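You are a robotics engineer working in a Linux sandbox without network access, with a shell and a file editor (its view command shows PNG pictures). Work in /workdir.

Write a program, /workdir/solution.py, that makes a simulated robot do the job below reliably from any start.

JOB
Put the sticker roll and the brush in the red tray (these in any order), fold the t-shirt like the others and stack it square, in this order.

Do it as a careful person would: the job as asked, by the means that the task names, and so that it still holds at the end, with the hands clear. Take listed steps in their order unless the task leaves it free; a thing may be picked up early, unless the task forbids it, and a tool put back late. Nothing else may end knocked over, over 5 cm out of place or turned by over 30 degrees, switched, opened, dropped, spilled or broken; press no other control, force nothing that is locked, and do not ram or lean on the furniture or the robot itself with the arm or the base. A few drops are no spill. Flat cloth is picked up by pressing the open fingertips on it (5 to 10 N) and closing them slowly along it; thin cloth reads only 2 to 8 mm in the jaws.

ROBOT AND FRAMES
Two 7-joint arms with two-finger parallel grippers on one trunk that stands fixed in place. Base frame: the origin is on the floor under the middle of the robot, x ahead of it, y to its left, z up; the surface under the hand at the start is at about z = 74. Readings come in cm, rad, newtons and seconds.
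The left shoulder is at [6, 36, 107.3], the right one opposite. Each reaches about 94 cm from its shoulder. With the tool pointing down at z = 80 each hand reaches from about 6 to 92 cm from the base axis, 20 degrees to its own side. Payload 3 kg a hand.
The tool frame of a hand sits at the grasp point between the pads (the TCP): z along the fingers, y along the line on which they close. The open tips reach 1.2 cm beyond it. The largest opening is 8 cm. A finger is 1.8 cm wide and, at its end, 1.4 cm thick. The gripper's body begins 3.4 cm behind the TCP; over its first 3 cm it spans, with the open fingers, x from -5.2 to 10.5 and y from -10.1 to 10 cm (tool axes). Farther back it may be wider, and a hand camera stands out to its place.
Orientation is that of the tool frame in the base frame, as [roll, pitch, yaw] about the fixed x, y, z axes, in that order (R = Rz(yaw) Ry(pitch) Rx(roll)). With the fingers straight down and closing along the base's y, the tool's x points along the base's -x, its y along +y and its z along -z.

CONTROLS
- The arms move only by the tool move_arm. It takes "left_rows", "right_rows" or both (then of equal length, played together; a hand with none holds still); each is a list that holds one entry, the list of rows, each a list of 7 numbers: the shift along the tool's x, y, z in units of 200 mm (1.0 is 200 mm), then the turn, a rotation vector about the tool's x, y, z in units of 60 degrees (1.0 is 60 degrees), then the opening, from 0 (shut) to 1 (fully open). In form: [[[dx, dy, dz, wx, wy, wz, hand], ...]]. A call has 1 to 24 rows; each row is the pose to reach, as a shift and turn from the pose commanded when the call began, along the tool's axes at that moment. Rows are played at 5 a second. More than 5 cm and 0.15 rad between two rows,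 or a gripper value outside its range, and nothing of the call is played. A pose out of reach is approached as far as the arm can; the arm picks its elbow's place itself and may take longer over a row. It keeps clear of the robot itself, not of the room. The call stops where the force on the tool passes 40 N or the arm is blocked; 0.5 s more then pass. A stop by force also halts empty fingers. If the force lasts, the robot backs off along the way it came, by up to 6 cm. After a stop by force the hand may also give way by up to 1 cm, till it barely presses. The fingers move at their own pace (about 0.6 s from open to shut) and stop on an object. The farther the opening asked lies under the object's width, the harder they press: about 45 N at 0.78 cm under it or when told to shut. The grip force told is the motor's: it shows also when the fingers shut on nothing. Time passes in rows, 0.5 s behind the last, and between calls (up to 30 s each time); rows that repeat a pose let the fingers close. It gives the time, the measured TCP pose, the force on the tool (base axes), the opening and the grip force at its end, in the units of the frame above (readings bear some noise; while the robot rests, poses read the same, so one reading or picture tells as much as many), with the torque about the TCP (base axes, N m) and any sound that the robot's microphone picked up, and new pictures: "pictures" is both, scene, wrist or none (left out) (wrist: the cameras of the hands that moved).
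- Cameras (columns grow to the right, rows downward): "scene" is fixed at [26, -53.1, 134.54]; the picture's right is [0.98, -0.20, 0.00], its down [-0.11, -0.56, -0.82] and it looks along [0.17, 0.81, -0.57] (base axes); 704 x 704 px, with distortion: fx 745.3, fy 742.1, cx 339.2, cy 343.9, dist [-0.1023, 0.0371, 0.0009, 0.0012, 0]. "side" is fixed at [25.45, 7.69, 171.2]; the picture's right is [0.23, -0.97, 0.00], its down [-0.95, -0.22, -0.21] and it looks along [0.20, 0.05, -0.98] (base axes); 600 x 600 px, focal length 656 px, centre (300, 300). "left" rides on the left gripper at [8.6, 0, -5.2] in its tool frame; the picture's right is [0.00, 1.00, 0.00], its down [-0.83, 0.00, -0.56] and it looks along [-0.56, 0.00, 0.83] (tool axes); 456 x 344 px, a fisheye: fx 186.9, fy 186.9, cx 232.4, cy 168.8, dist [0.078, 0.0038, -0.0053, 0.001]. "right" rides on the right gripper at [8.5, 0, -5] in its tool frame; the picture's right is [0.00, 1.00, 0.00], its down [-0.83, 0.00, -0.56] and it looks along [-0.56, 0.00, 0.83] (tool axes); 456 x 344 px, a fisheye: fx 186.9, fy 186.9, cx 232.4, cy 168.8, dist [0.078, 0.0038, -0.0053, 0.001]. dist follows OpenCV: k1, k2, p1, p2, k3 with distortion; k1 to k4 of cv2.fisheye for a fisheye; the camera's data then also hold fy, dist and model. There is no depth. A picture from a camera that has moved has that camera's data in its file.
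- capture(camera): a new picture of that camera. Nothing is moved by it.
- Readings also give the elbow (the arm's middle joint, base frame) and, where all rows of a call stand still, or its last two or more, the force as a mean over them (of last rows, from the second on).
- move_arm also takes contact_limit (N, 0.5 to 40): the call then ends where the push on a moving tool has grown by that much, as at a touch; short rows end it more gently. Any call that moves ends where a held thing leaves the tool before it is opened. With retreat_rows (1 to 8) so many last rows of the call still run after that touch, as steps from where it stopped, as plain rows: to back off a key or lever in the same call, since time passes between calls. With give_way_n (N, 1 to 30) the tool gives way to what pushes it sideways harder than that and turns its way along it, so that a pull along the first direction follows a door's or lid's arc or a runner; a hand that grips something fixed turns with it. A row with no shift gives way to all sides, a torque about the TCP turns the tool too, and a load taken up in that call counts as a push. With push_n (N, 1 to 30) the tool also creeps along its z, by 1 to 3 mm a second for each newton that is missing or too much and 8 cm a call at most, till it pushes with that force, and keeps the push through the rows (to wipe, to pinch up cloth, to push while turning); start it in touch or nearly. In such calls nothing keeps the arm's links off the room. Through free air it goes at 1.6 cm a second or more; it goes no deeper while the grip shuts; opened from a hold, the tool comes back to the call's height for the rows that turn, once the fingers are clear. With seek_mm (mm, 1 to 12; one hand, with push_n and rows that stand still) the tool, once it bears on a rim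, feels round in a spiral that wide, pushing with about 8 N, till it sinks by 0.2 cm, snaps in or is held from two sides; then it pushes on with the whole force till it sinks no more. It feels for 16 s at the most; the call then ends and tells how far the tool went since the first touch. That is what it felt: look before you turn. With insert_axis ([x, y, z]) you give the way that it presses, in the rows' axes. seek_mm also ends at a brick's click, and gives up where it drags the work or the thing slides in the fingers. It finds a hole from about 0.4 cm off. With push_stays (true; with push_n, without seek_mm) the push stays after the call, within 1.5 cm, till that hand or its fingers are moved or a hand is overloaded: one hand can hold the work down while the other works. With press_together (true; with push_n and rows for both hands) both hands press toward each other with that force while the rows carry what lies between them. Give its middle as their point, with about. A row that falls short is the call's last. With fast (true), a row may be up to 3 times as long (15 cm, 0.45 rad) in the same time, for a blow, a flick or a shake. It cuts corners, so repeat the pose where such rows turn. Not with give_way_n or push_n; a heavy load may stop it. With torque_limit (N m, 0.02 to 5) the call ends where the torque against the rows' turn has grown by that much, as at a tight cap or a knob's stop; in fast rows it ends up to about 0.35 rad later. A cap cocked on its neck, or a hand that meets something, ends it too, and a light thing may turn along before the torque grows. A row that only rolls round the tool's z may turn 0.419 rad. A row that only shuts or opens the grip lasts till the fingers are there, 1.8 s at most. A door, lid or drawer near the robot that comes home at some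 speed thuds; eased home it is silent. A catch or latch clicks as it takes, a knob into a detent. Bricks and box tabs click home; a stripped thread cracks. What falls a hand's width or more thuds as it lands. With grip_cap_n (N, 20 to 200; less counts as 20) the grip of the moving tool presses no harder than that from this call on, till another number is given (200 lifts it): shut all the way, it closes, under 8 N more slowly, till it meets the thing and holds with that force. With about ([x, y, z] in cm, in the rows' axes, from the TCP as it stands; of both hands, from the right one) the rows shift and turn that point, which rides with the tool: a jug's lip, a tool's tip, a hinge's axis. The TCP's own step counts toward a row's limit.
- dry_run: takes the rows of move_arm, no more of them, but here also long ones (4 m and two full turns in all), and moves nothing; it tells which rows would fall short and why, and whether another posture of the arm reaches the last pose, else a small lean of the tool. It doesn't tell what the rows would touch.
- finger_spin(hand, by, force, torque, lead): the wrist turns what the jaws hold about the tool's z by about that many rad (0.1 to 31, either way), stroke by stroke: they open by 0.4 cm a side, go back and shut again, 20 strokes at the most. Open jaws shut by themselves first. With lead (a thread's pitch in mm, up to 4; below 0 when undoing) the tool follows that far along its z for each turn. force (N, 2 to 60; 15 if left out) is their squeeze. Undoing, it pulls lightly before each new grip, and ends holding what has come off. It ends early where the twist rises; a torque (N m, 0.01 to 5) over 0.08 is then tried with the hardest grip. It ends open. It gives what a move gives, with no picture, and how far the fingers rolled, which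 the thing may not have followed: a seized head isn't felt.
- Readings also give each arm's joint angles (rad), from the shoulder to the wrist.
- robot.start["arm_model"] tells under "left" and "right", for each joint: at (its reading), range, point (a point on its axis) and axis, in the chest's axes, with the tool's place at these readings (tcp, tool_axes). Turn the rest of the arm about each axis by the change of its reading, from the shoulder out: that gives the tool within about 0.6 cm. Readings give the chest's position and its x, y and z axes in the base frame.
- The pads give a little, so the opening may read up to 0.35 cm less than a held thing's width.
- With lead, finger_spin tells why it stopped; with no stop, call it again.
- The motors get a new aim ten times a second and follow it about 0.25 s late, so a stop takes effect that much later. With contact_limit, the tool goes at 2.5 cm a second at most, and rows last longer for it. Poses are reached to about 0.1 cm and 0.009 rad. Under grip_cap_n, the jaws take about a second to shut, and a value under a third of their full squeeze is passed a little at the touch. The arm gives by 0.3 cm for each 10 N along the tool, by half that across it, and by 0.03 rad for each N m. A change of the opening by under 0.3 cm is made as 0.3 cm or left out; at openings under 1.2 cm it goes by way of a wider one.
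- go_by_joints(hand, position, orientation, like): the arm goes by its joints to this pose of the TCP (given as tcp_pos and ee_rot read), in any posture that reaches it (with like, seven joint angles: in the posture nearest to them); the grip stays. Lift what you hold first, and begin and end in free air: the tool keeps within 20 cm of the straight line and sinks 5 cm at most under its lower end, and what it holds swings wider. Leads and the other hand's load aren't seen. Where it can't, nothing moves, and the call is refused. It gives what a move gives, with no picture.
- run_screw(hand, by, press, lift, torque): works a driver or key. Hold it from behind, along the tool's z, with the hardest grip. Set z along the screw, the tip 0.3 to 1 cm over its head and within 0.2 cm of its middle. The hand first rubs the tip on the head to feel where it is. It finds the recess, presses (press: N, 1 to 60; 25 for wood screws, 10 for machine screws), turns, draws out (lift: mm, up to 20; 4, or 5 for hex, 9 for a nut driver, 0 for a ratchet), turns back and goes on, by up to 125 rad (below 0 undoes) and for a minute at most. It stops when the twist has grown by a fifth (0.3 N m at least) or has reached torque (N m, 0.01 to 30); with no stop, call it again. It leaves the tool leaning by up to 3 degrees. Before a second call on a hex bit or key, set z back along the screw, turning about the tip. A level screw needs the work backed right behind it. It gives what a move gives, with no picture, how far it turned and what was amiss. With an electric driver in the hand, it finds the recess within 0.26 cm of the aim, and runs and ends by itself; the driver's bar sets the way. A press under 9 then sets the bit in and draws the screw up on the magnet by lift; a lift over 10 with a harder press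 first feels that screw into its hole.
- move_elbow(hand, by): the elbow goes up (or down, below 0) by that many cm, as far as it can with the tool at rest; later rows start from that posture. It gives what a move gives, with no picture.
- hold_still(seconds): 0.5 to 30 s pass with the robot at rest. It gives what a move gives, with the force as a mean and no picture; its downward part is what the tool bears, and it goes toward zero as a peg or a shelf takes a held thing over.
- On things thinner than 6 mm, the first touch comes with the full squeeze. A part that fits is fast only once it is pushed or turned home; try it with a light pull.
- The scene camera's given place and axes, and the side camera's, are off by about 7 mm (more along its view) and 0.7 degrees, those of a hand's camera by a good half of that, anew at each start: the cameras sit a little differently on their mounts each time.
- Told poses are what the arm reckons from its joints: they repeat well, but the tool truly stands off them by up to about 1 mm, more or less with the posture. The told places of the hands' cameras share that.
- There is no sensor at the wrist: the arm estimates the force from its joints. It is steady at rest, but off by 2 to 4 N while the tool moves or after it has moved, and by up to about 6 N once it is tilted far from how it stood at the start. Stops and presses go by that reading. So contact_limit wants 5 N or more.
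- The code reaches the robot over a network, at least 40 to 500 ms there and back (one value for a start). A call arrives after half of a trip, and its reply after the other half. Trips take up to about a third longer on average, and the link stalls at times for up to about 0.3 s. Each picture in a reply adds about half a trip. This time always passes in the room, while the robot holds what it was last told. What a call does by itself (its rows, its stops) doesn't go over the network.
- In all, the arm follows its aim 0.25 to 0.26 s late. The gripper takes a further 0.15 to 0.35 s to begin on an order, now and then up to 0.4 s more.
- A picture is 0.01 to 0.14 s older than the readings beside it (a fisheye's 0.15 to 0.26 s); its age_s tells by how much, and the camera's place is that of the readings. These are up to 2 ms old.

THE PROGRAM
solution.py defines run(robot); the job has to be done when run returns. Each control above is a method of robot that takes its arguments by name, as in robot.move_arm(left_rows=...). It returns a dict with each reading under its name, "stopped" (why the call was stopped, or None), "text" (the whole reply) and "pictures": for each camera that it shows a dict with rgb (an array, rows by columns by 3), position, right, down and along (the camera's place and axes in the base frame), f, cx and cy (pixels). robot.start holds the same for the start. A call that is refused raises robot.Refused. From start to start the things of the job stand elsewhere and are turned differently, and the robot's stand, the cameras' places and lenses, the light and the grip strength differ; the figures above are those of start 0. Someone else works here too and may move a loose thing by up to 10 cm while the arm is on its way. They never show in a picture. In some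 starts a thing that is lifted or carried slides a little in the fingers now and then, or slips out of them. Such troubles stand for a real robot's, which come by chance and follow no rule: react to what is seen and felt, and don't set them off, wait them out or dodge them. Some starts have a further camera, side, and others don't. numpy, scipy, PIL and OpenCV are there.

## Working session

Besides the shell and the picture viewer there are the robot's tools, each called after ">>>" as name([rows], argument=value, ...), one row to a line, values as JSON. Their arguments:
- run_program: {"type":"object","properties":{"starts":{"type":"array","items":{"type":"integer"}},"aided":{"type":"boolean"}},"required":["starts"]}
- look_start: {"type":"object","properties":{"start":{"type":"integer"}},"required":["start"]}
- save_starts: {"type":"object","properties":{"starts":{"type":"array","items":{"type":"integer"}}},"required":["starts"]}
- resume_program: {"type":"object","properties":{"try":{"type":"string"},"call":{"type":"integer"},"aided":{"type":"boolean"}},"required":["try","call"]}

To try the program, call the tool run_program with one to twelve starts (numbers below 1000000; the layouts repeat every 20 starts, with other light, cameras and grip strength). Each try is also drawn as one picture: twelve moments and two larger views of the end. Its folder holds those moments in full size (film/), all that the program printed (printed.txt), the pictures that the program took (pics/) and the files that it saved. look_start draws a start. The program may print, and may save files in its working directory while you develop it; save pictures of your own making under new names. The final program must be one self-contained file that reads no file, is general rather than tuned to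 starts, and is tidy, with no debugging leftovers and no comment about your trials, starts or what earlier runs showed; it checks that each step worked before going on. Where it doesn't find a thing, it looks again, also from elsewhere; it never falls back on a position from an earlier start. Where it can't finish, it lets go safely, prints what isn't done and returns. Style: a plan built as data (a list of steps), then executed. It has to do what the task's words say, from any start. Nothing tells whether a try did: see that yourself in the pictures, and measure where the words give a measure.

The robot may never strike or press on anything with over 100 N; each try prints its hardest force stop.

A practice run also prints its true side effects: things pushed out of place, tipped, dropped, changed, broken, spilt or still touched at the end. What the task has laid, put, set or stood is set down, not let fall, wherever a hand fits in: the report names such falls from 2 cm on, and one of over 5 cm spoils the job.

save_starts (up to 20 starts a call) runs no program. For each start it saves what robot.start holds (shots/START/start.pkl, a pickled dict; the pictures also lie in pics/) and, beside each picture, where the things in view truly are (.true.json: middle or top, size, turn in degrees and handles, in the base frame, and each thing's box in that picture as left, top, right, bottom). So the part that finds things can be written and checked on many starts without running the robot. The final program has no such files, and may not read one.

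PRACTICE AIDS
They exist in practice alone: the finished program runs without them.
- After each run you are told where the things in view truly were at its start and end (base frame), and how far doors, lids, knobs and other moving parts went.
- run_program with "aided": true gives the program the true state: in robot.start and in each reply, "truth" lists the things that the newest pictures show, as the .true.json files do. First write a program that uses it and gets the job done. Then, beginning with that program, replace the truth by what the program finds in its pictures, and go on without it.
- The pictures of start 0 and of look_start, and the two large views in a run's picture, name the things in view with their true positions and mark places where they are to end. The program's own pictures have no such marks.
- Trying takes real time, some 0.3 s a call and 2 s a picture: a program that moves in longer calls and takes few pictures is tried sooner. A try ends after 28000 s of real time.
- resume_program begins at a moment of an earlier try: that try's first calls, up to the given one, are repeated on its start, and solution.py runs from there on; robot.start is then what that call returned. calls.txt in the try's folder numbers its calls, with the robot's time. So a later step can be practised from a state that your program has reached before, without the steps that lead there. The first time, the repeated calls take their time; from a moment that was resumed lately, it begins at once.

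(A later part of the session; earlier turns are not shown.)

>>> run_program(starts=[272,273,274,275,276,277,278,279,286,290])

```text
start 272: the program ran to its end; ended at 377 s after 178 calls; force stops 0; side effects: none; picture: runs/030_start272/film.png
truly, at the start (base frame, cm): sticker roll middle [51.1, 10.7, 75.5], turned 172.0 degrees; red tray top [33.0, 13.0, 74.4], turned 90.0 degrees; brush middle [46.0, 20.5, 75.2], turned -118.0 degrees; teal t-shirt middle [50.9, -23.0, 74.2], its own corners (two of the hem, then the upper outer ends) [[24.9, -41.2, 74.2], [24.9, -4.8, 74.3], [63.6, 4.5, 74.3], [63.6, -50.4, 74.3]], the middle of its top edge [73.3, -23.0, 74.2], 100% lying open; red tray middle [33.0, 13.0, 75.5], turned -90.0 degrees; box lid middle [81.0, 29.0, 84.2], turned -86.0 degrees; shoe box middle [81.0, 29.0, 79.8], turned -86.0 degrees
truly, at the end (base frame, cm): sticker roll middle [33.0, 17.0, 75.9], turned 151.0 degrees; red tray top [33.0, 13.0, 74.4], turned 90.0 degrees; brush middle [33.3, 9.8, 75.6], turned 0.0 degrees; teal t-shirt middle [40.7, -63.8, 79.1], its own corners (two of the hem, then the upper outer ends) [[52.7, -59.1, 79.1], [53.3, -67.9, 79.0], [43.9, -58.1, 79.5], [42.8, -69.2, 79.1]], the middle of its top edge [52.7, -64.5, 79.0], 28% lying open; red tray middle [33.0, 13.0, 75.5], turned -90.0 degrees; box lid middle [81.0, 29.0, 84.2], turned -86.0 degrees; folded teal t-shirt middle [41.7, -63.8, 77.1], turned -89.0 degrees; folded teal t-shirt middle [42.7, -63.3, 75.0], turned -91.0 degrees; shoe box middle [81.0, 29.0, 79.8], turned -86.0 degrees
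Done

start 273: the program ran to its end; ended at 338 s after 176 calls; force stops 0; side effects: none; picture: runs/030_start273/film.png
truly, at the start (base frame, cm): sticker roll middle [49.3, 17.7, 75.5], turned 119.0 degrees; red tray top [33.0, 23.0, 74.4], turned 90.0 degrees; brush middle [49.7, 35.6, 75.2], turned 87.0 degrees; teal t-shirt middle [50.9, -13.0, 74.2], its own corners (two of the hem, then the upper outer ends) [[24.9, -31.2, 74.2], [24.9, 5.2, 74.3], [63.6, 14.5, 74.3], [63.6, -40.5, 74.3]], the middle of its top edge [73.3, -13.0, 74.2], 100% lying open; box lid middle [81.0, 39.0, 84.2], turned -86.0 degrees; shoe box middle [81.0, 39.0, 79.8], turned -86.0 degrees; red tray middle [33.0, 23.0, 75.5], turned -90.0 degrees
truly, at the end (base frame, cm): sticker roll middle [32.9, 25.7, 75.9], turned 115.0 degrees; red tray top [33.0, 23.0, 74.4], turned 90.0 degrees; brush middle [32.8, 19.5, 75.6], turned 180.0 degrees; teal t-shirt middle [45.8, -55.8, 79.2], its own corners (two of the hem, then the upper outer ends) [[57.4, -49.3, 79.2], [57.6, -58.1, 79.0], [47.4, -49.6, 79.6], [49.2, -61.5, 79.1]], the middle of its top edge [57.3, -54.5, 80.2], 27% lying open; red tray middle [33.0, 23.0, 75.5], turned -90.0 degrees; folded teal t-shirt middle [46.2, -56.7, 77.1], turned -81.0 degrees; folded teal t-shirt middle [47.6, -55.5, 75.0], turned -83.0 degrees; box lid middle [81.0, 39.0, 84.2], turned -86.0 degrees; shoe box middle [81.0, 39.0, 79.8], turned -86.0 degrees
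Done

start 274: the program ran to its end; ended at 338 s after 175 calls; force stops 0; side effects: none; picture: runs/030_start274/film.png
truly, at the start (base frame, cm): sticker roll middle [62.6, 15.5, 75.5], turned -146.0 degrees; red tray top [36.5, 17.7, 74.4], turned 2.0 degrees; brush middle [52.8, 9.6, 75.2], turned 4.0 degrees; teal t-shirt middle [50.9, -23.0, 74.2], its own corners (two of the hem, then the upper outer ends) [[24.9, -41.2, 74.2], [24.9, -4.8, 74.3], [63.6, 4.5, 74.3], [63.6, -50.5, 74.3]], the middle of its top edge [73.3, -23.0, 74.2], 100% lying open; box lid middle [81.0, 29.0, 84.2], turned -86.0 degrees; shoe box middle [81.0, 29.0, 79.8], turned -86.0 degrees; red tray middle [36.5, 17.7, 75.5], turned -178.0 degrees
truly, at the end (base frame, cm): sticker roll middle [39.1, 17.8, 75.9], turned -134.0 degrees; red tray top [36.5, 17.7, 74.4], turned 2.0 degrees; brush middle [33.4, 17.7, 75.6], turned -90.0 degrees; teal t-shirt middle [43.8, -64.3, 79.2], its own corners (two of the hem, then the upper outer ends) [[56.3, -61.2, 78.8], [55.4, -68.7, 79.1], [47.4, -59.0, 79.7], [45.9, -69.6, 79.1]], the middle of its top edge [55.7, -65.0, 79.7], 28% lying open; red tray middle [36.5, 17.7, 75.5], turned -178.0 degrees; box lid middle [81.0, 29.0, 84.2], turned -86.0 degrees; folded teal t-shirt middle [43.6, -64.1, 77.1], turned -94.0 degrees; folded teal t-shirt middle [45.3, -64.2, 75.0], turned -96.0 degrees; shoe box middle [81.0, 29.0, 79.8], turned -86.0 degrees
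Done

start 275: the program ran to its end; ended at 262 s after 169 calls; force stops 0; side effects: none; picture: runs/030_start275/film.png
truly, at the start (base frame, cm): sticker roll middle [51.8, 13.8, 75.5], turned 76.0 degrees; red tray top [33.0, 18.0, 74.4], turned 90.0 degrees; brush middle [49.1, 23.6, 75.2], turned -79.0 degrees; teal t-shirt middle [50.9, -18.0, 74.2], its own corners (two of the hem, then the upper outer ends) [[24.9, -36.2, 74.2], [24.9, 0.2, 74.3], [63.6, 9.5, 74.3], [63.6, -45.4, 74.3]], the middle of its top edge [73.3, -18.0, 74.2], 100% lying open; red tray middle [33.0, 18.0, 75.5], turned -90.0 degrees; box lid middle [81.0, 34.0, 84.2], turned -86.0 degrees; shoe box middle [81.0, 34.0, 79.8], turned -86.0 degrees
truly, at the end (base frame, cm): sticker roll middle [51.8, 13.8, 75.5], turned 76.0 degrees; red tray top [33.0, 18.0, 74.4], turned 90.0 degrees; brush middle [49.6, 31.4, 75.2], turned -61.0 degrees; teal t-shirt middle [50.9, -18.0, 74.2], its own corners (two of the hem, then the upper outer ends) [[24.9, -36.2, 74.2], [24.9, 0.2, 74.3], [63.6, 9.5, 74.3], [63.6, -45.4, 74.3]], the middle of its top edge [73.3, -18.0, 74.2], 100% lying open; box lid middle [81.0, 34.0, 84.2], turned -86.0 degrees; shoe box middle [81.0, 34.0, 79.8], turned -86.0 degrees; red tray middle [33.0, 18.0, 75.5], turned -90.0 degrees; folded teal t-shirt middle [40.2, -60.0, 77.1], turned -98.0 degrees; folded teal t-shirt middle [41.1, -60.4, 75.0], turned -101.0 degrees
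Trying to put the brush in the tray: the brush is not in the fingers
Trying to put the brush in the tray: the arm was stopped (stopped in row 7 (left hand): the held thing left the tool; the commanded pose is now the measured one)
Trying to put the brush in the tray: the brush is not to be seen
Trying to put the brush in the tray: the brush is not to be seen
Trying to put the brush in the tray: the brush is not to be seen
Trying to put the brush in the tray: the brush is not to be seen
Trying to put the brush in the tray: the brush is not to be seen
Trying to put the brush in the tray: the brush is not to be seen
Not done: put the brush in the tray; put the sticker roll in the tray; fold the left side in; fold the right side in; bring the hem within reach; fold the shirt in half; turn it face up; measure the pile; line the shirt up behind the pile; draw it onto the pile; smooth it; square it on the pile; clear the hands

start 276: the program ran to its end; ended at 333 s after 180 calls; force stops 0; side effects: none; picture: runs/030_start276/film.png
truly, at the start (base frame, cm): sticker roll middle [55.2, 2.1, 75.5], turned 109.0 degrees; red tray top [43.0, 13.0, 74.4], turned 90.0 degrees; brush middle [64.2, 23.7, 75.2], turned 21.0 degrees; teal t-shirt middle [60.9, -23.0, 74.2], its own corners (two of the hem, then the upper outer ends) [[34.9, -41.2, 74.2], [34.9, -4.8, 74.3], [73.6, 4.5, 74.3], [73.6, -50.5, 74.3]], the middle of its top edge [83.3, -23.0, 74.2], 100% lying open; red tray middle [43.0, 13.0, 75.5], turned -90.0 degrees; box lid middle [91.0, 29.0, 84.2], turned -86.0 degrees; shoe box middle [91.0, 29.0, 79.8], turned -86.0 degrees
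truly, at the end (base frame, cm): sticker roll middle [42.7, 9.5, 75.9], turned 88.0 degrees; red tray top [43.0, 13.0, 74.4], turned 90.0 degrees; brush middle [43.1, 15.7, 75.6], turned -1.0 degrees; teal t-shirt middle [49.8, -64.8, 79.1], its own corners (two of the hem, then the upper outer ends) [[58.2, -55.3, 79.2], [62.9, -62.8, 79.0], [49.0, -58.1, 79.6], [53.4, -68.7, 79.4]], the middle of its top edge [59.7, -58.4, 79.7], 28% lying open; red tray middle [43.0, 13.0, 75.5], turned -90.0 degrees; folded teal t-shirt middle [50.5, -65.1, 77.1], turned -64.0 degrees; folded teal t-shirt middle [51.4, -64.2, 75.0], turned -66.0 degrees; box lid middle [91.0, 29.0, 84.2], turned -86.0 degrees
Trying to put the brush in the tray: the fingers meet something on their way down
Done

start 277: the program ran to its end; ended at 378 s after 186 calls; force stops 1, the hardest at 40 N; side effects: none; picture: runs/030_start277/film.png
truly, at the start (base frame, cm): sticker roll middle [60.1, 15.4, 75.5], turned 63.0 degrees; red tray top [43.0, 23.0, 74.4], turned 90.0 degrees; brush middle [62.5, 25.3, 75.2], turned 26.0 degrees; teal t-shirt middle [60.9, -13.0, 74.2], its own corners (two of the hem, then the upper outer ends) [[34.9, -31.2, 74.2], [34.9, 5.2, 74.3], [73.6, 14.5, 74.3], [73.6, -40.4, 74.3]], the middle of its top edge [83.3, -13.0, 74.2], 100% lying open; red tray middle [43.0, 23.0, 75.5], turned -90.0 degrees
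truly, at the end (base frame, cm): sticker roll middle [42.9, 20.4, 75.9], turned 43.0 degrees; red tray top [43.0, 23.0, 74.4], turned 90.0 degrees; brush middle [42.9, 26.1, 75.6], turned 0.0 degrees; teal t-shirt middle [80.9, -45.2, 75.2], its own corners (two of the hem, then the upper outer ends) [[86.2, -33.2, 74.4], [92.9, -40.4, 74.7], [82.2, -42.4, 74.9], [85.0, -50.9, 74.9]], the middle of its top edge [89.6, -37.0, 74.4], 28% lying open; folded teal t-shirt middle [57.2, -55.8, 77.1], turned -66.0 degrees; red tray middle [43.0, 23.0, 75.5], turned -90.0 degrees; folded teal t-shirt middle [57.9, -54.9, 75.0], turned -68.0 degrees; magazine file middle [89.0, -79.0, 89.5], turned -90.0 degrees
Trying to line the shirt up behind the pile: the pile is not to be seen
Trying to line the shirt up behind the pile: the pile is not to be seen
Trying to line the shirt up behind the pile: the pile is not to be seen
Trying to draw it onto the pile: the folded shirt does not lie by itself, face up
Trying to draw it onto the pile: the arm was stopped (stopped in row 3 (right hand): the force on the tool passed its limit at 40 N (the readings are from after the stop); the commanded pose is now the measured one)
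Trying to draw it onto the pile: the folded shirt does not lie by itself, face up
Not done: line the shirt up behind the pile; draw it onto the pile; smooth it; square it on the pile; clear the hands

start 278: the program ran to its end; ended at 406 s after 176 calls; force stops 0; side effects: none; picture: runs/030_start278/film.png
truly, at the start (base frame, cm): sticker roll middle [58.7, 12.9, 75.5], turned -162.0 degrees; red tray top [43.0, 13.0, 74.4], turned 90.0 degrees; brush middle [56.7, 21.5, 75.2], turned -14.0 degrees; teal t-shirt middle [60.9, -23.0, 74.2], its own corners (two of the hem, then the upper outer ends) [[34.9, -41.2, 74.2], [34.9, -4.8, 74.3], [73.6, 4.5, 74.3], [73.6, -50.4, 74.3]], the middle of its top edge [83.3, -23.0, 74.2], 100% lying open; red tray middle [43.0, 13.0, 75.5], turned -90.0 degrees; box lid middle [91.0, 29.0, 84.2], turned -86.0 degrees
truly, at the end (base frame, cm): sticker roll middle [42.8, 16.8, 75.9], turned 177.0 degrees; red tray top [43.0, 13.0, 74.4], turned 90.0 degrees; brush middle [42.9, 9.8, 75.6], turned 1.0 degrees; teal t-shirt middle [51.7, -61.9, 79.1], its own corners (two of the hem, then the upper outer ends) [[64.8, -56.2, 79.4], [64.6, -66.9, 79.0], [54.9, -56.4, 79.5], [53.4, -67.8, 79.1]], the middle of its top edge [62.7, -62.2, 78.8], 28% lying open; red tray middle [43.0, 13.0, 75.5], turned -90.0 degrees; folded teal t-shirt middle [52.2, -63.1, 77.1], turned -97.0 degrees; folded teal t-shirt middle [53.1, -63.5, 75.0], turned -100.0 degrees; box lid middle [91.0, 29.0, 84.2], turned -86.0 degrees
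Done

start 279: the program ran to its end; ended at 363 s after 198 calls; force stops 1, the hardest at 40 N; side effects: none; picture: runs/030_start279/film.png
truly, at the start (base frame, cm): sticker roll middle [49.4, 16.4, 75.5], turned 40.0 degrees; red tray top [33.0, 23.0, 74.4], turned 90.0 degrees; brush middle [60.6, 23.4, 75.2], turned 156.0 degrees; teal t-shirt middle [50.9, -13.0, 74.2], its own corners (two of the hem, then the upper outer ends) [[24.9, -31.2, 74.2], [24.9, 5.2, 74.3], [63.6, 14.5, 74.3], [63.6, -40.5, 74.3]], the middle of its top edge [73.3, -13.0, 74.2], 100% lying open; box lid middle [81.0, 39.0, 84.2], turned -86.0 degrees; red tray middle [33.0, 23.0, 75.5], turned -90.0 degrees; shoe box middle [81.0, 39.0, 79.8], turned -86.0 degrees
truly, at the end (base frame, cm): sticker roll middle [33.0, 25.4, 75.9], turned 20.0 degrees; red tray top [33.0, 23.0, 74.4], turned 90.0 degrees; brush middle [33.1, 19.9, 75.6], turned -180.0 degrees; teal t-shirt middle [64.8, -43.7, 75.1], its own corners (two of the hem, then the upper outer ends) [[52.6, -39.7, 74.8], [58.8, -32.0, 74.6], [58.9, -45.9, 75.5], [66.3, -38.4, 75.3]], the middle of its top edge [55.0, -36.7, 74.5], 28% lying open; folded teal t-shirt middle [39.2, -52.8, 77.1], turned -79.0 degrees; folded teal t-shirt middle [40.3, -51.6, 75.0], turned -82.0 degrees; red tray middle [33.0, 23.0, 75.5], turned -90.0 degrees; box lid middle [81.0, 39.0, 84.2], turned -86.0 degrees; shoe box middle [81.0, 39.0, 79.8], turned -86.0 degrees
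Trying to bring the hem within reach: the arm was stopped (stopped in row 9 (right hand): the force on the tool passed its limit at 40 N (the readings are from after the stop); the commanded pose is now the measured one)
Trying to line the shirt up behind the pile: the pile is not to be seen
Trying to line the shirt up behind the pile: the pile is not to be seen
Trying to draw it onto the pile: the folded shirt does not lie by itself, face up
Trying to draw it onto the pile: the folded shirt does not lie by itself, face up
Trying to draw it onto the pile: the folded shirt does not lie by itself, face up
Not done: line the shirt up behind the pile; draw it onto the pile; smooth it; square it on the pile; clear the hands

start 286: the program ran to its end; ended at 396 s after 209 calls; force stops 0; side effects: none; picture: runs/030_start286/film.png
truly, at the start (base frame, cm): sticker roll middle [53.6, 15.4, 75.5], turned 80.0 degrees; red tray top [38.0, 28.0, 74.4], turned 90.0 degrees; brush middle [62.7, 35.1, 75.2], turned -139.0 degrees; teal t-shirt middle [55.9, -8.0, 74.2], its own corners (two of the hem, then the upper outer ends) [[29.9, -26.2, 74.2], [29.9, 10.2, 74.3], [68.6, 19.5, 74.3], [68.6, -35.5, 74.3]], the middle of its top edge [78.3, -8.0, 74.2], 100% lying open; red tray middle [38.0, 28.0, 75.5], turned -90.0 degrees; folded teal t-shirt middle [44.1, -44.3, 77.1], turned -89.0 degrees; folded teal t-shirt middle [45.0, -43.9, 75.0], turned -91.0 degrees
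truly, at the end (base frame, cm): sticker roll middle [38.0, 32.0, 75.9], turned 60.0 degrees; red tray top [38.0, 28.0, 74.4], turned 90.0 degrees; brush middle [37.8, 24.9, 75.6], turned 180.0 degrees; teal t-shirt middle [43.3, -44.7, 79.1], its own corners (two of the hem, then the upper outer ends) [[55.8, -40.0, 79.1], [56.1, -51.3, 79.0], [46.8, -39.6, 79.6], [45.3, -50.8, 79.1]], the middle of its top edge [54.6, -45.6, 79.4], 28% lying open; folded teal t-shirt middle [44.1, -44.3, 77.1], turned -89.0 degrees; folded teal t-shirt middle [45.0, -43.9, 75.0], turned -91.0 degrees; red tray middle [38.0, 28.0, 75.5], turned -90.0 degrees; box lid middle [86.0, 44.0, 84.2], turned -86.0 degrees
Trying to smooth it: 26 square cm of the top are still creased
Done

start 290: the program ran to its end; ended at 380 s after 176 calls; force stops 0; side effects: none; picture: runs/030_start290/film.png
truly, at the start (base frame, cm): sticker roll middle [42.2, 23.0, 75.5], turned 29.0 degrees; red tray top [48.8, 38.5, 74.4], turned 79.0 degrees; brush middle [63.7, 34.6, 75.2], turned 157.0 degrees; teal t-shirt middle [60.9, -8.0, 74.2], its own corners (two of the hem, then the upper outer ends) [[34.9, -26.2, 74.2], [34.9, 10.2, 74.3], [73.6, 19.5, 74.3], [73.6, -35.5, 74.3]], the middle of its top edge [83.3, -8.0, 74.2], 100% lying open; red tray middle [48.8, 38.5, 75.5], turned -101.0 degrees
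truly, at the end (base frame, cm): sticker roll middle [49.3, 42.0, 75.9], turned -2.0 degrees; red tray top [48.8, 38.5, 74.4], turned 79.0 degrees; brush middle [48.3, 35.6, 75.6], turned 170.0 degrees; teal t-shirt middle [56.2, -50.4, 79.1], its own corners (two of the hem, then the upper outer ends) [[68.8, -43.9, 79.3], [68.2, -56.9, 79.6], [60.3, -47.4, 79.2], [58.7, -56.1, 79.1]], the middle of its top edge [67.7, -50.1, 78.9], 30% lying open; folded teal t-shirt middle [57.0, -50.0, 77.1], turned -90.0 degrees; red tray middle [48.8, 38.5, 75.5], turned -101.0 degrees; folded teal t-shirt middle [57.9, -49.6, 75.0], turned -92.0 degrees
Done
```

```bash
cd /workdir; ls src dev; wc -l src/*; cat src/a_*.py src/b_*.py
```

```text
dev:
base.py
cloth.py
cloth2.py
corn.py
dbg.py
e1.py
e2.py
e3.py
e4.py
e4b.py
e5.py
e6.py
e7.py
e8.py
e9.py
ed.py
exp.py
fake.py
fake2.py
fin.py
grid.py
hook.py
kin.py
lines.py
log.py
mkres.py
multi.py
nh.py
rb.sh
resume.py
show.py
sig.py
sigs.py
skew.py
st.py
states.py
t_vis.py
trial.py
var.py
view.py
vis.py

src:
a_geometry.py
b_vision.py
c_cloth_vision.py
d_motion.py
e_tray.py
f_cloth.py
g_plan.py
  104 src/a_geometry.py
  180 src/b_vision.py
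   85 src/c_cloth_vision.py
  160 src/d_motion.py
  218 src/e_tray.py
  368 src/f_cloth.py
   82 src/g_plan.py
 1197 total
"""Put the sticker roll and the brush in the red tray, then fold the t-shirt and stack it.

Lengths are in cm and angles in degrees, in the robot's base frame. Everything is
found with the hand cameras. The job is the list PLAN at the end of this file.
"""
from collections import namedtuple

import cv2
import numpy as np
from scipy.optimize import least_squares
from scipy.spatial import cKDTree
from scipy.spatial.transform import Rotation

HANDS = ("left", "right")
SHOULDER = {"left": np.array([6.0, 36.0]), "right": np.array([6.0, -36.0])}
WRIST = {"left": -60.0, "right": 60.0}     # the middle of each wrist's range of yaw
NEAR, FAR = 31.5, 75.5                     # reach from a shoulder with the fingers straight down
CAMERA = np.array([8.5, 0.0, -5.1])        # a hand camera's place in the tool frame
LEFT, RIGHT = 1, -1
UP = np.array([0.0, 0.0, 1.0])
TABLE = 74.0          # height of the table top
CLOTH = TABLE + 0.3   # height of the edge of flat cloth
PILE = TABLE + 4.0    # height of the top of the pile
CLEAR = TABLE + 16.0  # fingertips at this height clear the things on the table
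TIP = 1.2             # the fingertips reach this far beyond the TCP
OPEN = 8.0            # largest opening of a gripper
PIXELS = 6.0          # pixels per cm in a top view
TRAY, BRUSH, ROLL, TIPPED_ROLL = (17.0, 12.0), (8.5, 3.4), (5.2, 5.2), (5.2, 3.0)    # sizes, seen from above


class Failed(Exception):
    """A step could not be done."""


# ---------------------------------------------------------------- geometry

def unit(angle):
    return np.stack([np.cos(np.radians(angle)), np.sin(np.radians(angle))], -1)


def heading(way):
    return float(np.degrees(np.arctan2(way[1], way[0])))


def nearest(angle, to, period=360.0):
    """The angle that is equal to `angle` modulo `period` and lies nearest to `to`."""
    return to + (angle - to + period / 2) % period - period / 2


def distance(a, b):
    return float(np.linalg.norm(np.asarray(a)[:2] - np.asarray(b)[:2]))


def level(way):
    return np.array([way[0], way[1], 0.0])


def turn(axis, angle):
    return Rotation.from_rotvec(np.radians(angle) * np.asarray(axis, float)).as_matrix()


def area(outline):
    return cv2.contourArea(outline.astype("f4"))


def middle(outline):
    m = cv2.moments(outline.astype("f4"))
    return np.array([m["m10"], m["m01"]]) / m["m00"]


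def long_axis(points):
    return heading(cv2.fitLine(points.astype("f4"), cv2.DIST_HUBER, 0, 0.01, 0.01)[:2, 0])


def grid(us, vs):
    return np.stack(np.meshgrid(us, vs), -1).reshape(-1, 2)


class Frame:
    """Level axes: u runs along `angle`, v to the left of it. `size` is that of the thing it sits in."""

    def __init__(self, origin, angle, size=(0.0, 0.0)):
        self.origin, self.angle, self.size = np.array(origin, float), float(angle), np.array(size, float)
        self.axes = np.array([unit(angle), unit(angle + 90)])

    def local(self, points):
        return (np.asarray(points, float)[..., :2] - self.origin) @ self.axes.T

    def world(self, points):
        return self.origin + np.asarray(points, float) @ self.axes

    def outside(self, points):
        """How far points lie outside the thing's rectangle; below zero inside it."""
        over = abs(self.local(points)) - self.size / 2
        return np.linalg.norm(np.maximum(over, 0), axis=-1) + np.minimum(over.max(-1), 0)


def rectangle(points, along=None):
    """The smallest rectangle round the points, with u along its long side or nearest to `along`."""
    centre, (a, b), angle = cv2.minAreaRect(points.astype("f4"))
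    angle = nearest(angle + 90 * (b > a), 0, 180) if along is None else nearest(angle, along, 90)
    return Frame(centre, angle, np.ptp(Frame(centre, angle).local(points), axis=0))


# ---------------------------------------------------------------- seeing

def camera_axes(picture):
    return np.array([picture["right"], picture["down"], picture["along"]], float)


def remounted(picture, error):
    """The picture, its camera shifted by error[:3] and turned by error[3:] in the camera's own axes."""
    axes = camera_axes(picture)
    right, down, along = Rotation.from_rotvec(error[3:], degrees=True).as_matrix().T @ axes
    return dict(picture, position=picture["position"] + error[:3] @ axes, right=right, down=down, along=along)


def fisheye(picture, points):
    """Pixel columns and rows of points, and their angles off the optical axis in rad."""
    x, y, z = np.moveaxis((points - picture["position"]) @ camera_axes(picture).T, -1, 0)
    radius = np.hypot(x, y) + 1e-9
    off = np.arctan2(radius, z)
    gain = off * np.polyval([*picture["dist"][3::-1], 1.0], off ** 2) / radius
    return picture["cx"] + picture["f"] * x * gain, picture["cy"] + picture["fy"] * y * gain, off


def square(size):
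    return np.ones((size, size), "u1")


def opened(mask, size=3):
    return cv2.morphologyEx(mask.astype("u1"), cv2.MORPH_OPEN, square(size)) > 0


def grown(mask, size):
    return cv2.dilate(mask.astype("u1"), square(size)) > 0


class TopView:
    """A hand camera's picture, drawn to scale from above for things at height z.

    Its colours are relative to those of the table, which is (1, 1, 1).
    """

    def __init__(self, picture, z, reach=50.0):
        self.eye = np.asarray(picture["position"], float)
        self.corner = self.eye[:2] - reach
        steps = np.arange(0, 2 * reach, 1 / PIXELS)
        self.xy = self.corner + np.stack(np.meshgrid(steps, steps), -1)
        col, row, off = fisheye(picture, np.dstack([self.xy, np.full(self.xy.shape[:2], z)]))
        height, width = picture["rgb"].shape[:2]
        self.seen = (off < 1.1) & (col > 1) & (col < width - 2) & (row > 1) & (row < 0.85 * height)
        self.clear = self.seen & (row < 0.6 * height)    # the fingers never show here
        smooth = cv2.GaussianBlur(picture["rgb"].astype("f4"), (0, 0), 0.6)
        rgb = cv2.remap(smooth, col.astype("f4"), row.astype("f4"), cv2.INTER_LINEAR)
        pale = self.clear & (np.ptp(rgb, axis=2) < 0.3 * rgb.max(2)) & (off < 0.9)
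        pale &= rgb.max(2) > 0.6 * np.percentile(rgb.max(2)[pale], 80)
        self.r, self.g, self.b = np.moveaxis(rgb / np.median(rgb[pale], axis=0) + 1e-3, -1, 0).copy()

    def table(self):
        high, low = np.maximum.reduce([self.r, self.g, self.b]), np.minimum.reduce([self.r, self.g, self.b])
        return self.seen & (low > 0.3) & (high < 1.22 * low)

    def teal(self):
        cold = np.minimum(self.g, self.b)
        core = opened(self.seen & (cold - self.r > 0.14 * (cold + self.r) + 0.01))
        darker = self.r < 0.4 * cv2.erode(self.r, square(11)) + 0.6 * cv2.dilate(self.r, square(11))
        return core | (darker & grown(core, 5) & self.seen)

    def red(self):
        return opened(self.seen & (self.r > 1.7 * self.g) & (self.g < 1.3 * self.b + 0.03) & (self.r > 0.15))

    def brown(self):
        r, g, b = (cv2.blur(colour, (3, 3)) for colour in (self.r, self.g, self.b))
        return opened(self.seen & (r > 1.08 * g) & (g > 1.05 * b) & (r > 1.2 * b) & (r < 1.52 * g) & (r > 0.25), 5)

    def yellow(self, depth=2.0):
        return self.seen & (self.g > depth * self.b) & (self.r > self.g) & (self.r < 1.7 * self.g) & (self.g > 0.2)

    def dark(self):
        return opened(self.seen & (np.maximum.reduce([self.r, self.g, self.b]) < 0.35) & ~self.teal())

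    def sample(self, image, points):
        col, row = np.moveaxis(np.round((points - self.corner) * PIXELS).astype(int), -1, 0)
        return image[np.clip(row, 0, len(image) - 1), np.clip(col, 0, len(image) - 1)]

    def outlines(self, mask, least):
        """Outlines of the patches in the mask that cover at least so many square cm, largest first."""
        found = cv2.findContours(opened(mask).astype("u1"), cv2.RETR_EXTERNAL, cv2.CHAIN_APPROX_NONE)[0]
        found = [self.corner + contour[:, 0] / PIXELS for contour in found]
        return sorted((outline for outline in found if area(outline) > least), key=area, reverse=True)

    def inside(self, outline, margin=0.0):
        mask = np.zeros(self.seen.shape, "u1")
        cv2.fillPoly(mask, [np.round((outline - self.corner) * PIXELS).astype("i4")], 1)
        return cv2.erode(mask, square(1 + 2 * round(margin * PIXELS))) > 0


def mount_error(pictures):
    """How a camera sits off its told place: what makes its pictures of the flat shirt agree."""
    edges = []
    for picture in pictures:
        view = TopView(picture, CLOTH)
        for outline in view.outlines(view.teal(), 650)[:1]:
            along = np.roll(outline, -5, 0) - np.roll(outline, 5, 0)
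            normal = along[:, ::-1] * [-1, 1] / (np.linalg.norm(along, axis=1, keepdims=True) + 1e-9)
            smooth = np.mean([np.roll(outline, k, 0) for k in range(-2, 3)], axis=0)
            keep = view.sample(view.table() & view.clear, outline + 0.9 * normal)
            rays = (np.c_[smooth, np.full(len(smooth), CLOTH)] - view.eye) @ camera_axes(picture).T
            edges.append((picture, rays[keep][::2], normal[keep][::2]))

    def on_table(error):
        places = []
        for picture, rays, _ in edges:
            moved = remounted(picture, error)
            ways = rays @ camera_axes(moved)
            places.append((moved["position"] + ways * (CLOTH - moved["position"][2]) / ways[:, 2:])[:, :2])
        return places

    error = np.zeros(6)
    for within in (2.5, 1.2, 0.6):
        places, pairs = on_table(error), []
        for i in range(len(edges)):
            for j in range(i):
                gap, match = cKDTree(places[j]).query(places[i])
                good = (gap < within) & (np.sum(edges[i][2] * edges[j][2][match], axis=1) > 0.9)
                pairs.append((i, np.flatnonzero(good), j, match[good]))

        def misfit(guess):
            at = on_table(guess)
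            gaps = [np.sum((at[i][a] - at[j][b]) * edges[j][2][b], axis=1) for i, a, j, b in pairs]
            return np.concatenate([*gaps, 0.8 * guess])

        error = least_squares(misfit, error, loss="soft_l1", f_scale=0.25).x
    return error


def find_tray(picture):
    view = TopView(picture, TABLE + 3.0)
    for outline in view.outlines(view.red(), 120):
        tray = rectangle(outline)
        whole = view.sample(view.seen, tray.world(tray.local(outline) * 1.1)).all()
        if whole and 15 < tray.size[0] < 22 and 10 < tray.size[1] < 16 and area(outline) > 0.8 * tray.size.prod():
            yield Frame(tray.origin, tray.angle, TRAY)


def find_brush(picture):
    """The brush is a brown block with table, tray or cloth all round it. Tipped over, it shows red bristles."""
    view = TopView(picture, TABLE + 1.6)
    wood, red = view.brown() & ~grown(opened(view.yellow()), 3), view.red()
    ground = view.table() | grown(red, 5) | view.teal()
    tipped = [outline for outline in view.outlines(grown(wood | red, 3), 12) if wood[view.inside(outline)].any()]
    for outline in view.outlines(wood, 14) + tipped + view.outlines(wood & grown(red, 19), 6):
        brush = rectangle(outline)
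        length, width = brush.size
        around = brush.world(unit(np.arange(0, 360, 10)) * (brush.size * 0.6 + 1.0))
        if 6.5 < length < 11.5 and 1.0 < width < 5.5 and view.sample(ground, around).mean() > 0.65:
            yield Frame(brush.origin, brush.angle, BRUSH)


def find_roll(picture):
    """The roll is a white ring round a dark hole. Tipped over, it shows a row of yellow stickers."""
    view = TopView(picture, TABLE + 3.0)
    pale = cv2.GaussianBlur(np.minimum.reduce([view.r, view.g, view.b]) * view.seen, (0, 0), 1.0)
    shifts = np.round(1.9 * PIXELS * unit(np.arange(0, 360, 30))).astype(int)
    ring = np.min([np.roll(pale, shift, (0, 1)) for shift in shifts], axis=0)
    hole = cv2.dilate(pale, cv2.getStructuringElement(cv2.MORPH_ELLIPSE, (7, 7)))
    score = np.where(ring > 0.6, (ring - hole) / (ring + 1e-3), 0)
    stickers = opened(view.yellow(1.6), 2)
    score[grown(opened(stickers, 5), 7)] = 0
    if score.max() > 0.3:
        near = np.linalg.norm(view.xy - view.xy.reshape(-1, 2)[score.argmax()], axis=2) < 1.9
        darkness = np.maximum(0.8 * np.percentile(pale[near], 80) - pale[near], 0).clip(0, 0.25)
        yield Frame(np.average(view.xy[near], axis=0, weights=darkness), 0, ROLL)
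    for outline in view.outlines(grown(stickers & view.clear, 9), 12):
        inside = view.inside(outline)
        row = Frame(middle(outline), long_axis(view.xy[inside & stickers]), TIPPED_ROLL)
        length, width = np.ptp(row.local(view.xy[inside & stickers]), axis=0)
        on_white = np.mean(pale[inside & ~stickers] > 0.5) > 0.4
        from_above = distance(row.origin, view.eye) < 0.7 * (view.eye[2] - TABLE)
        if 3.3 < length < 8 and 1.7 < width < 3.3 and on_white and from_above:
            yield row
```

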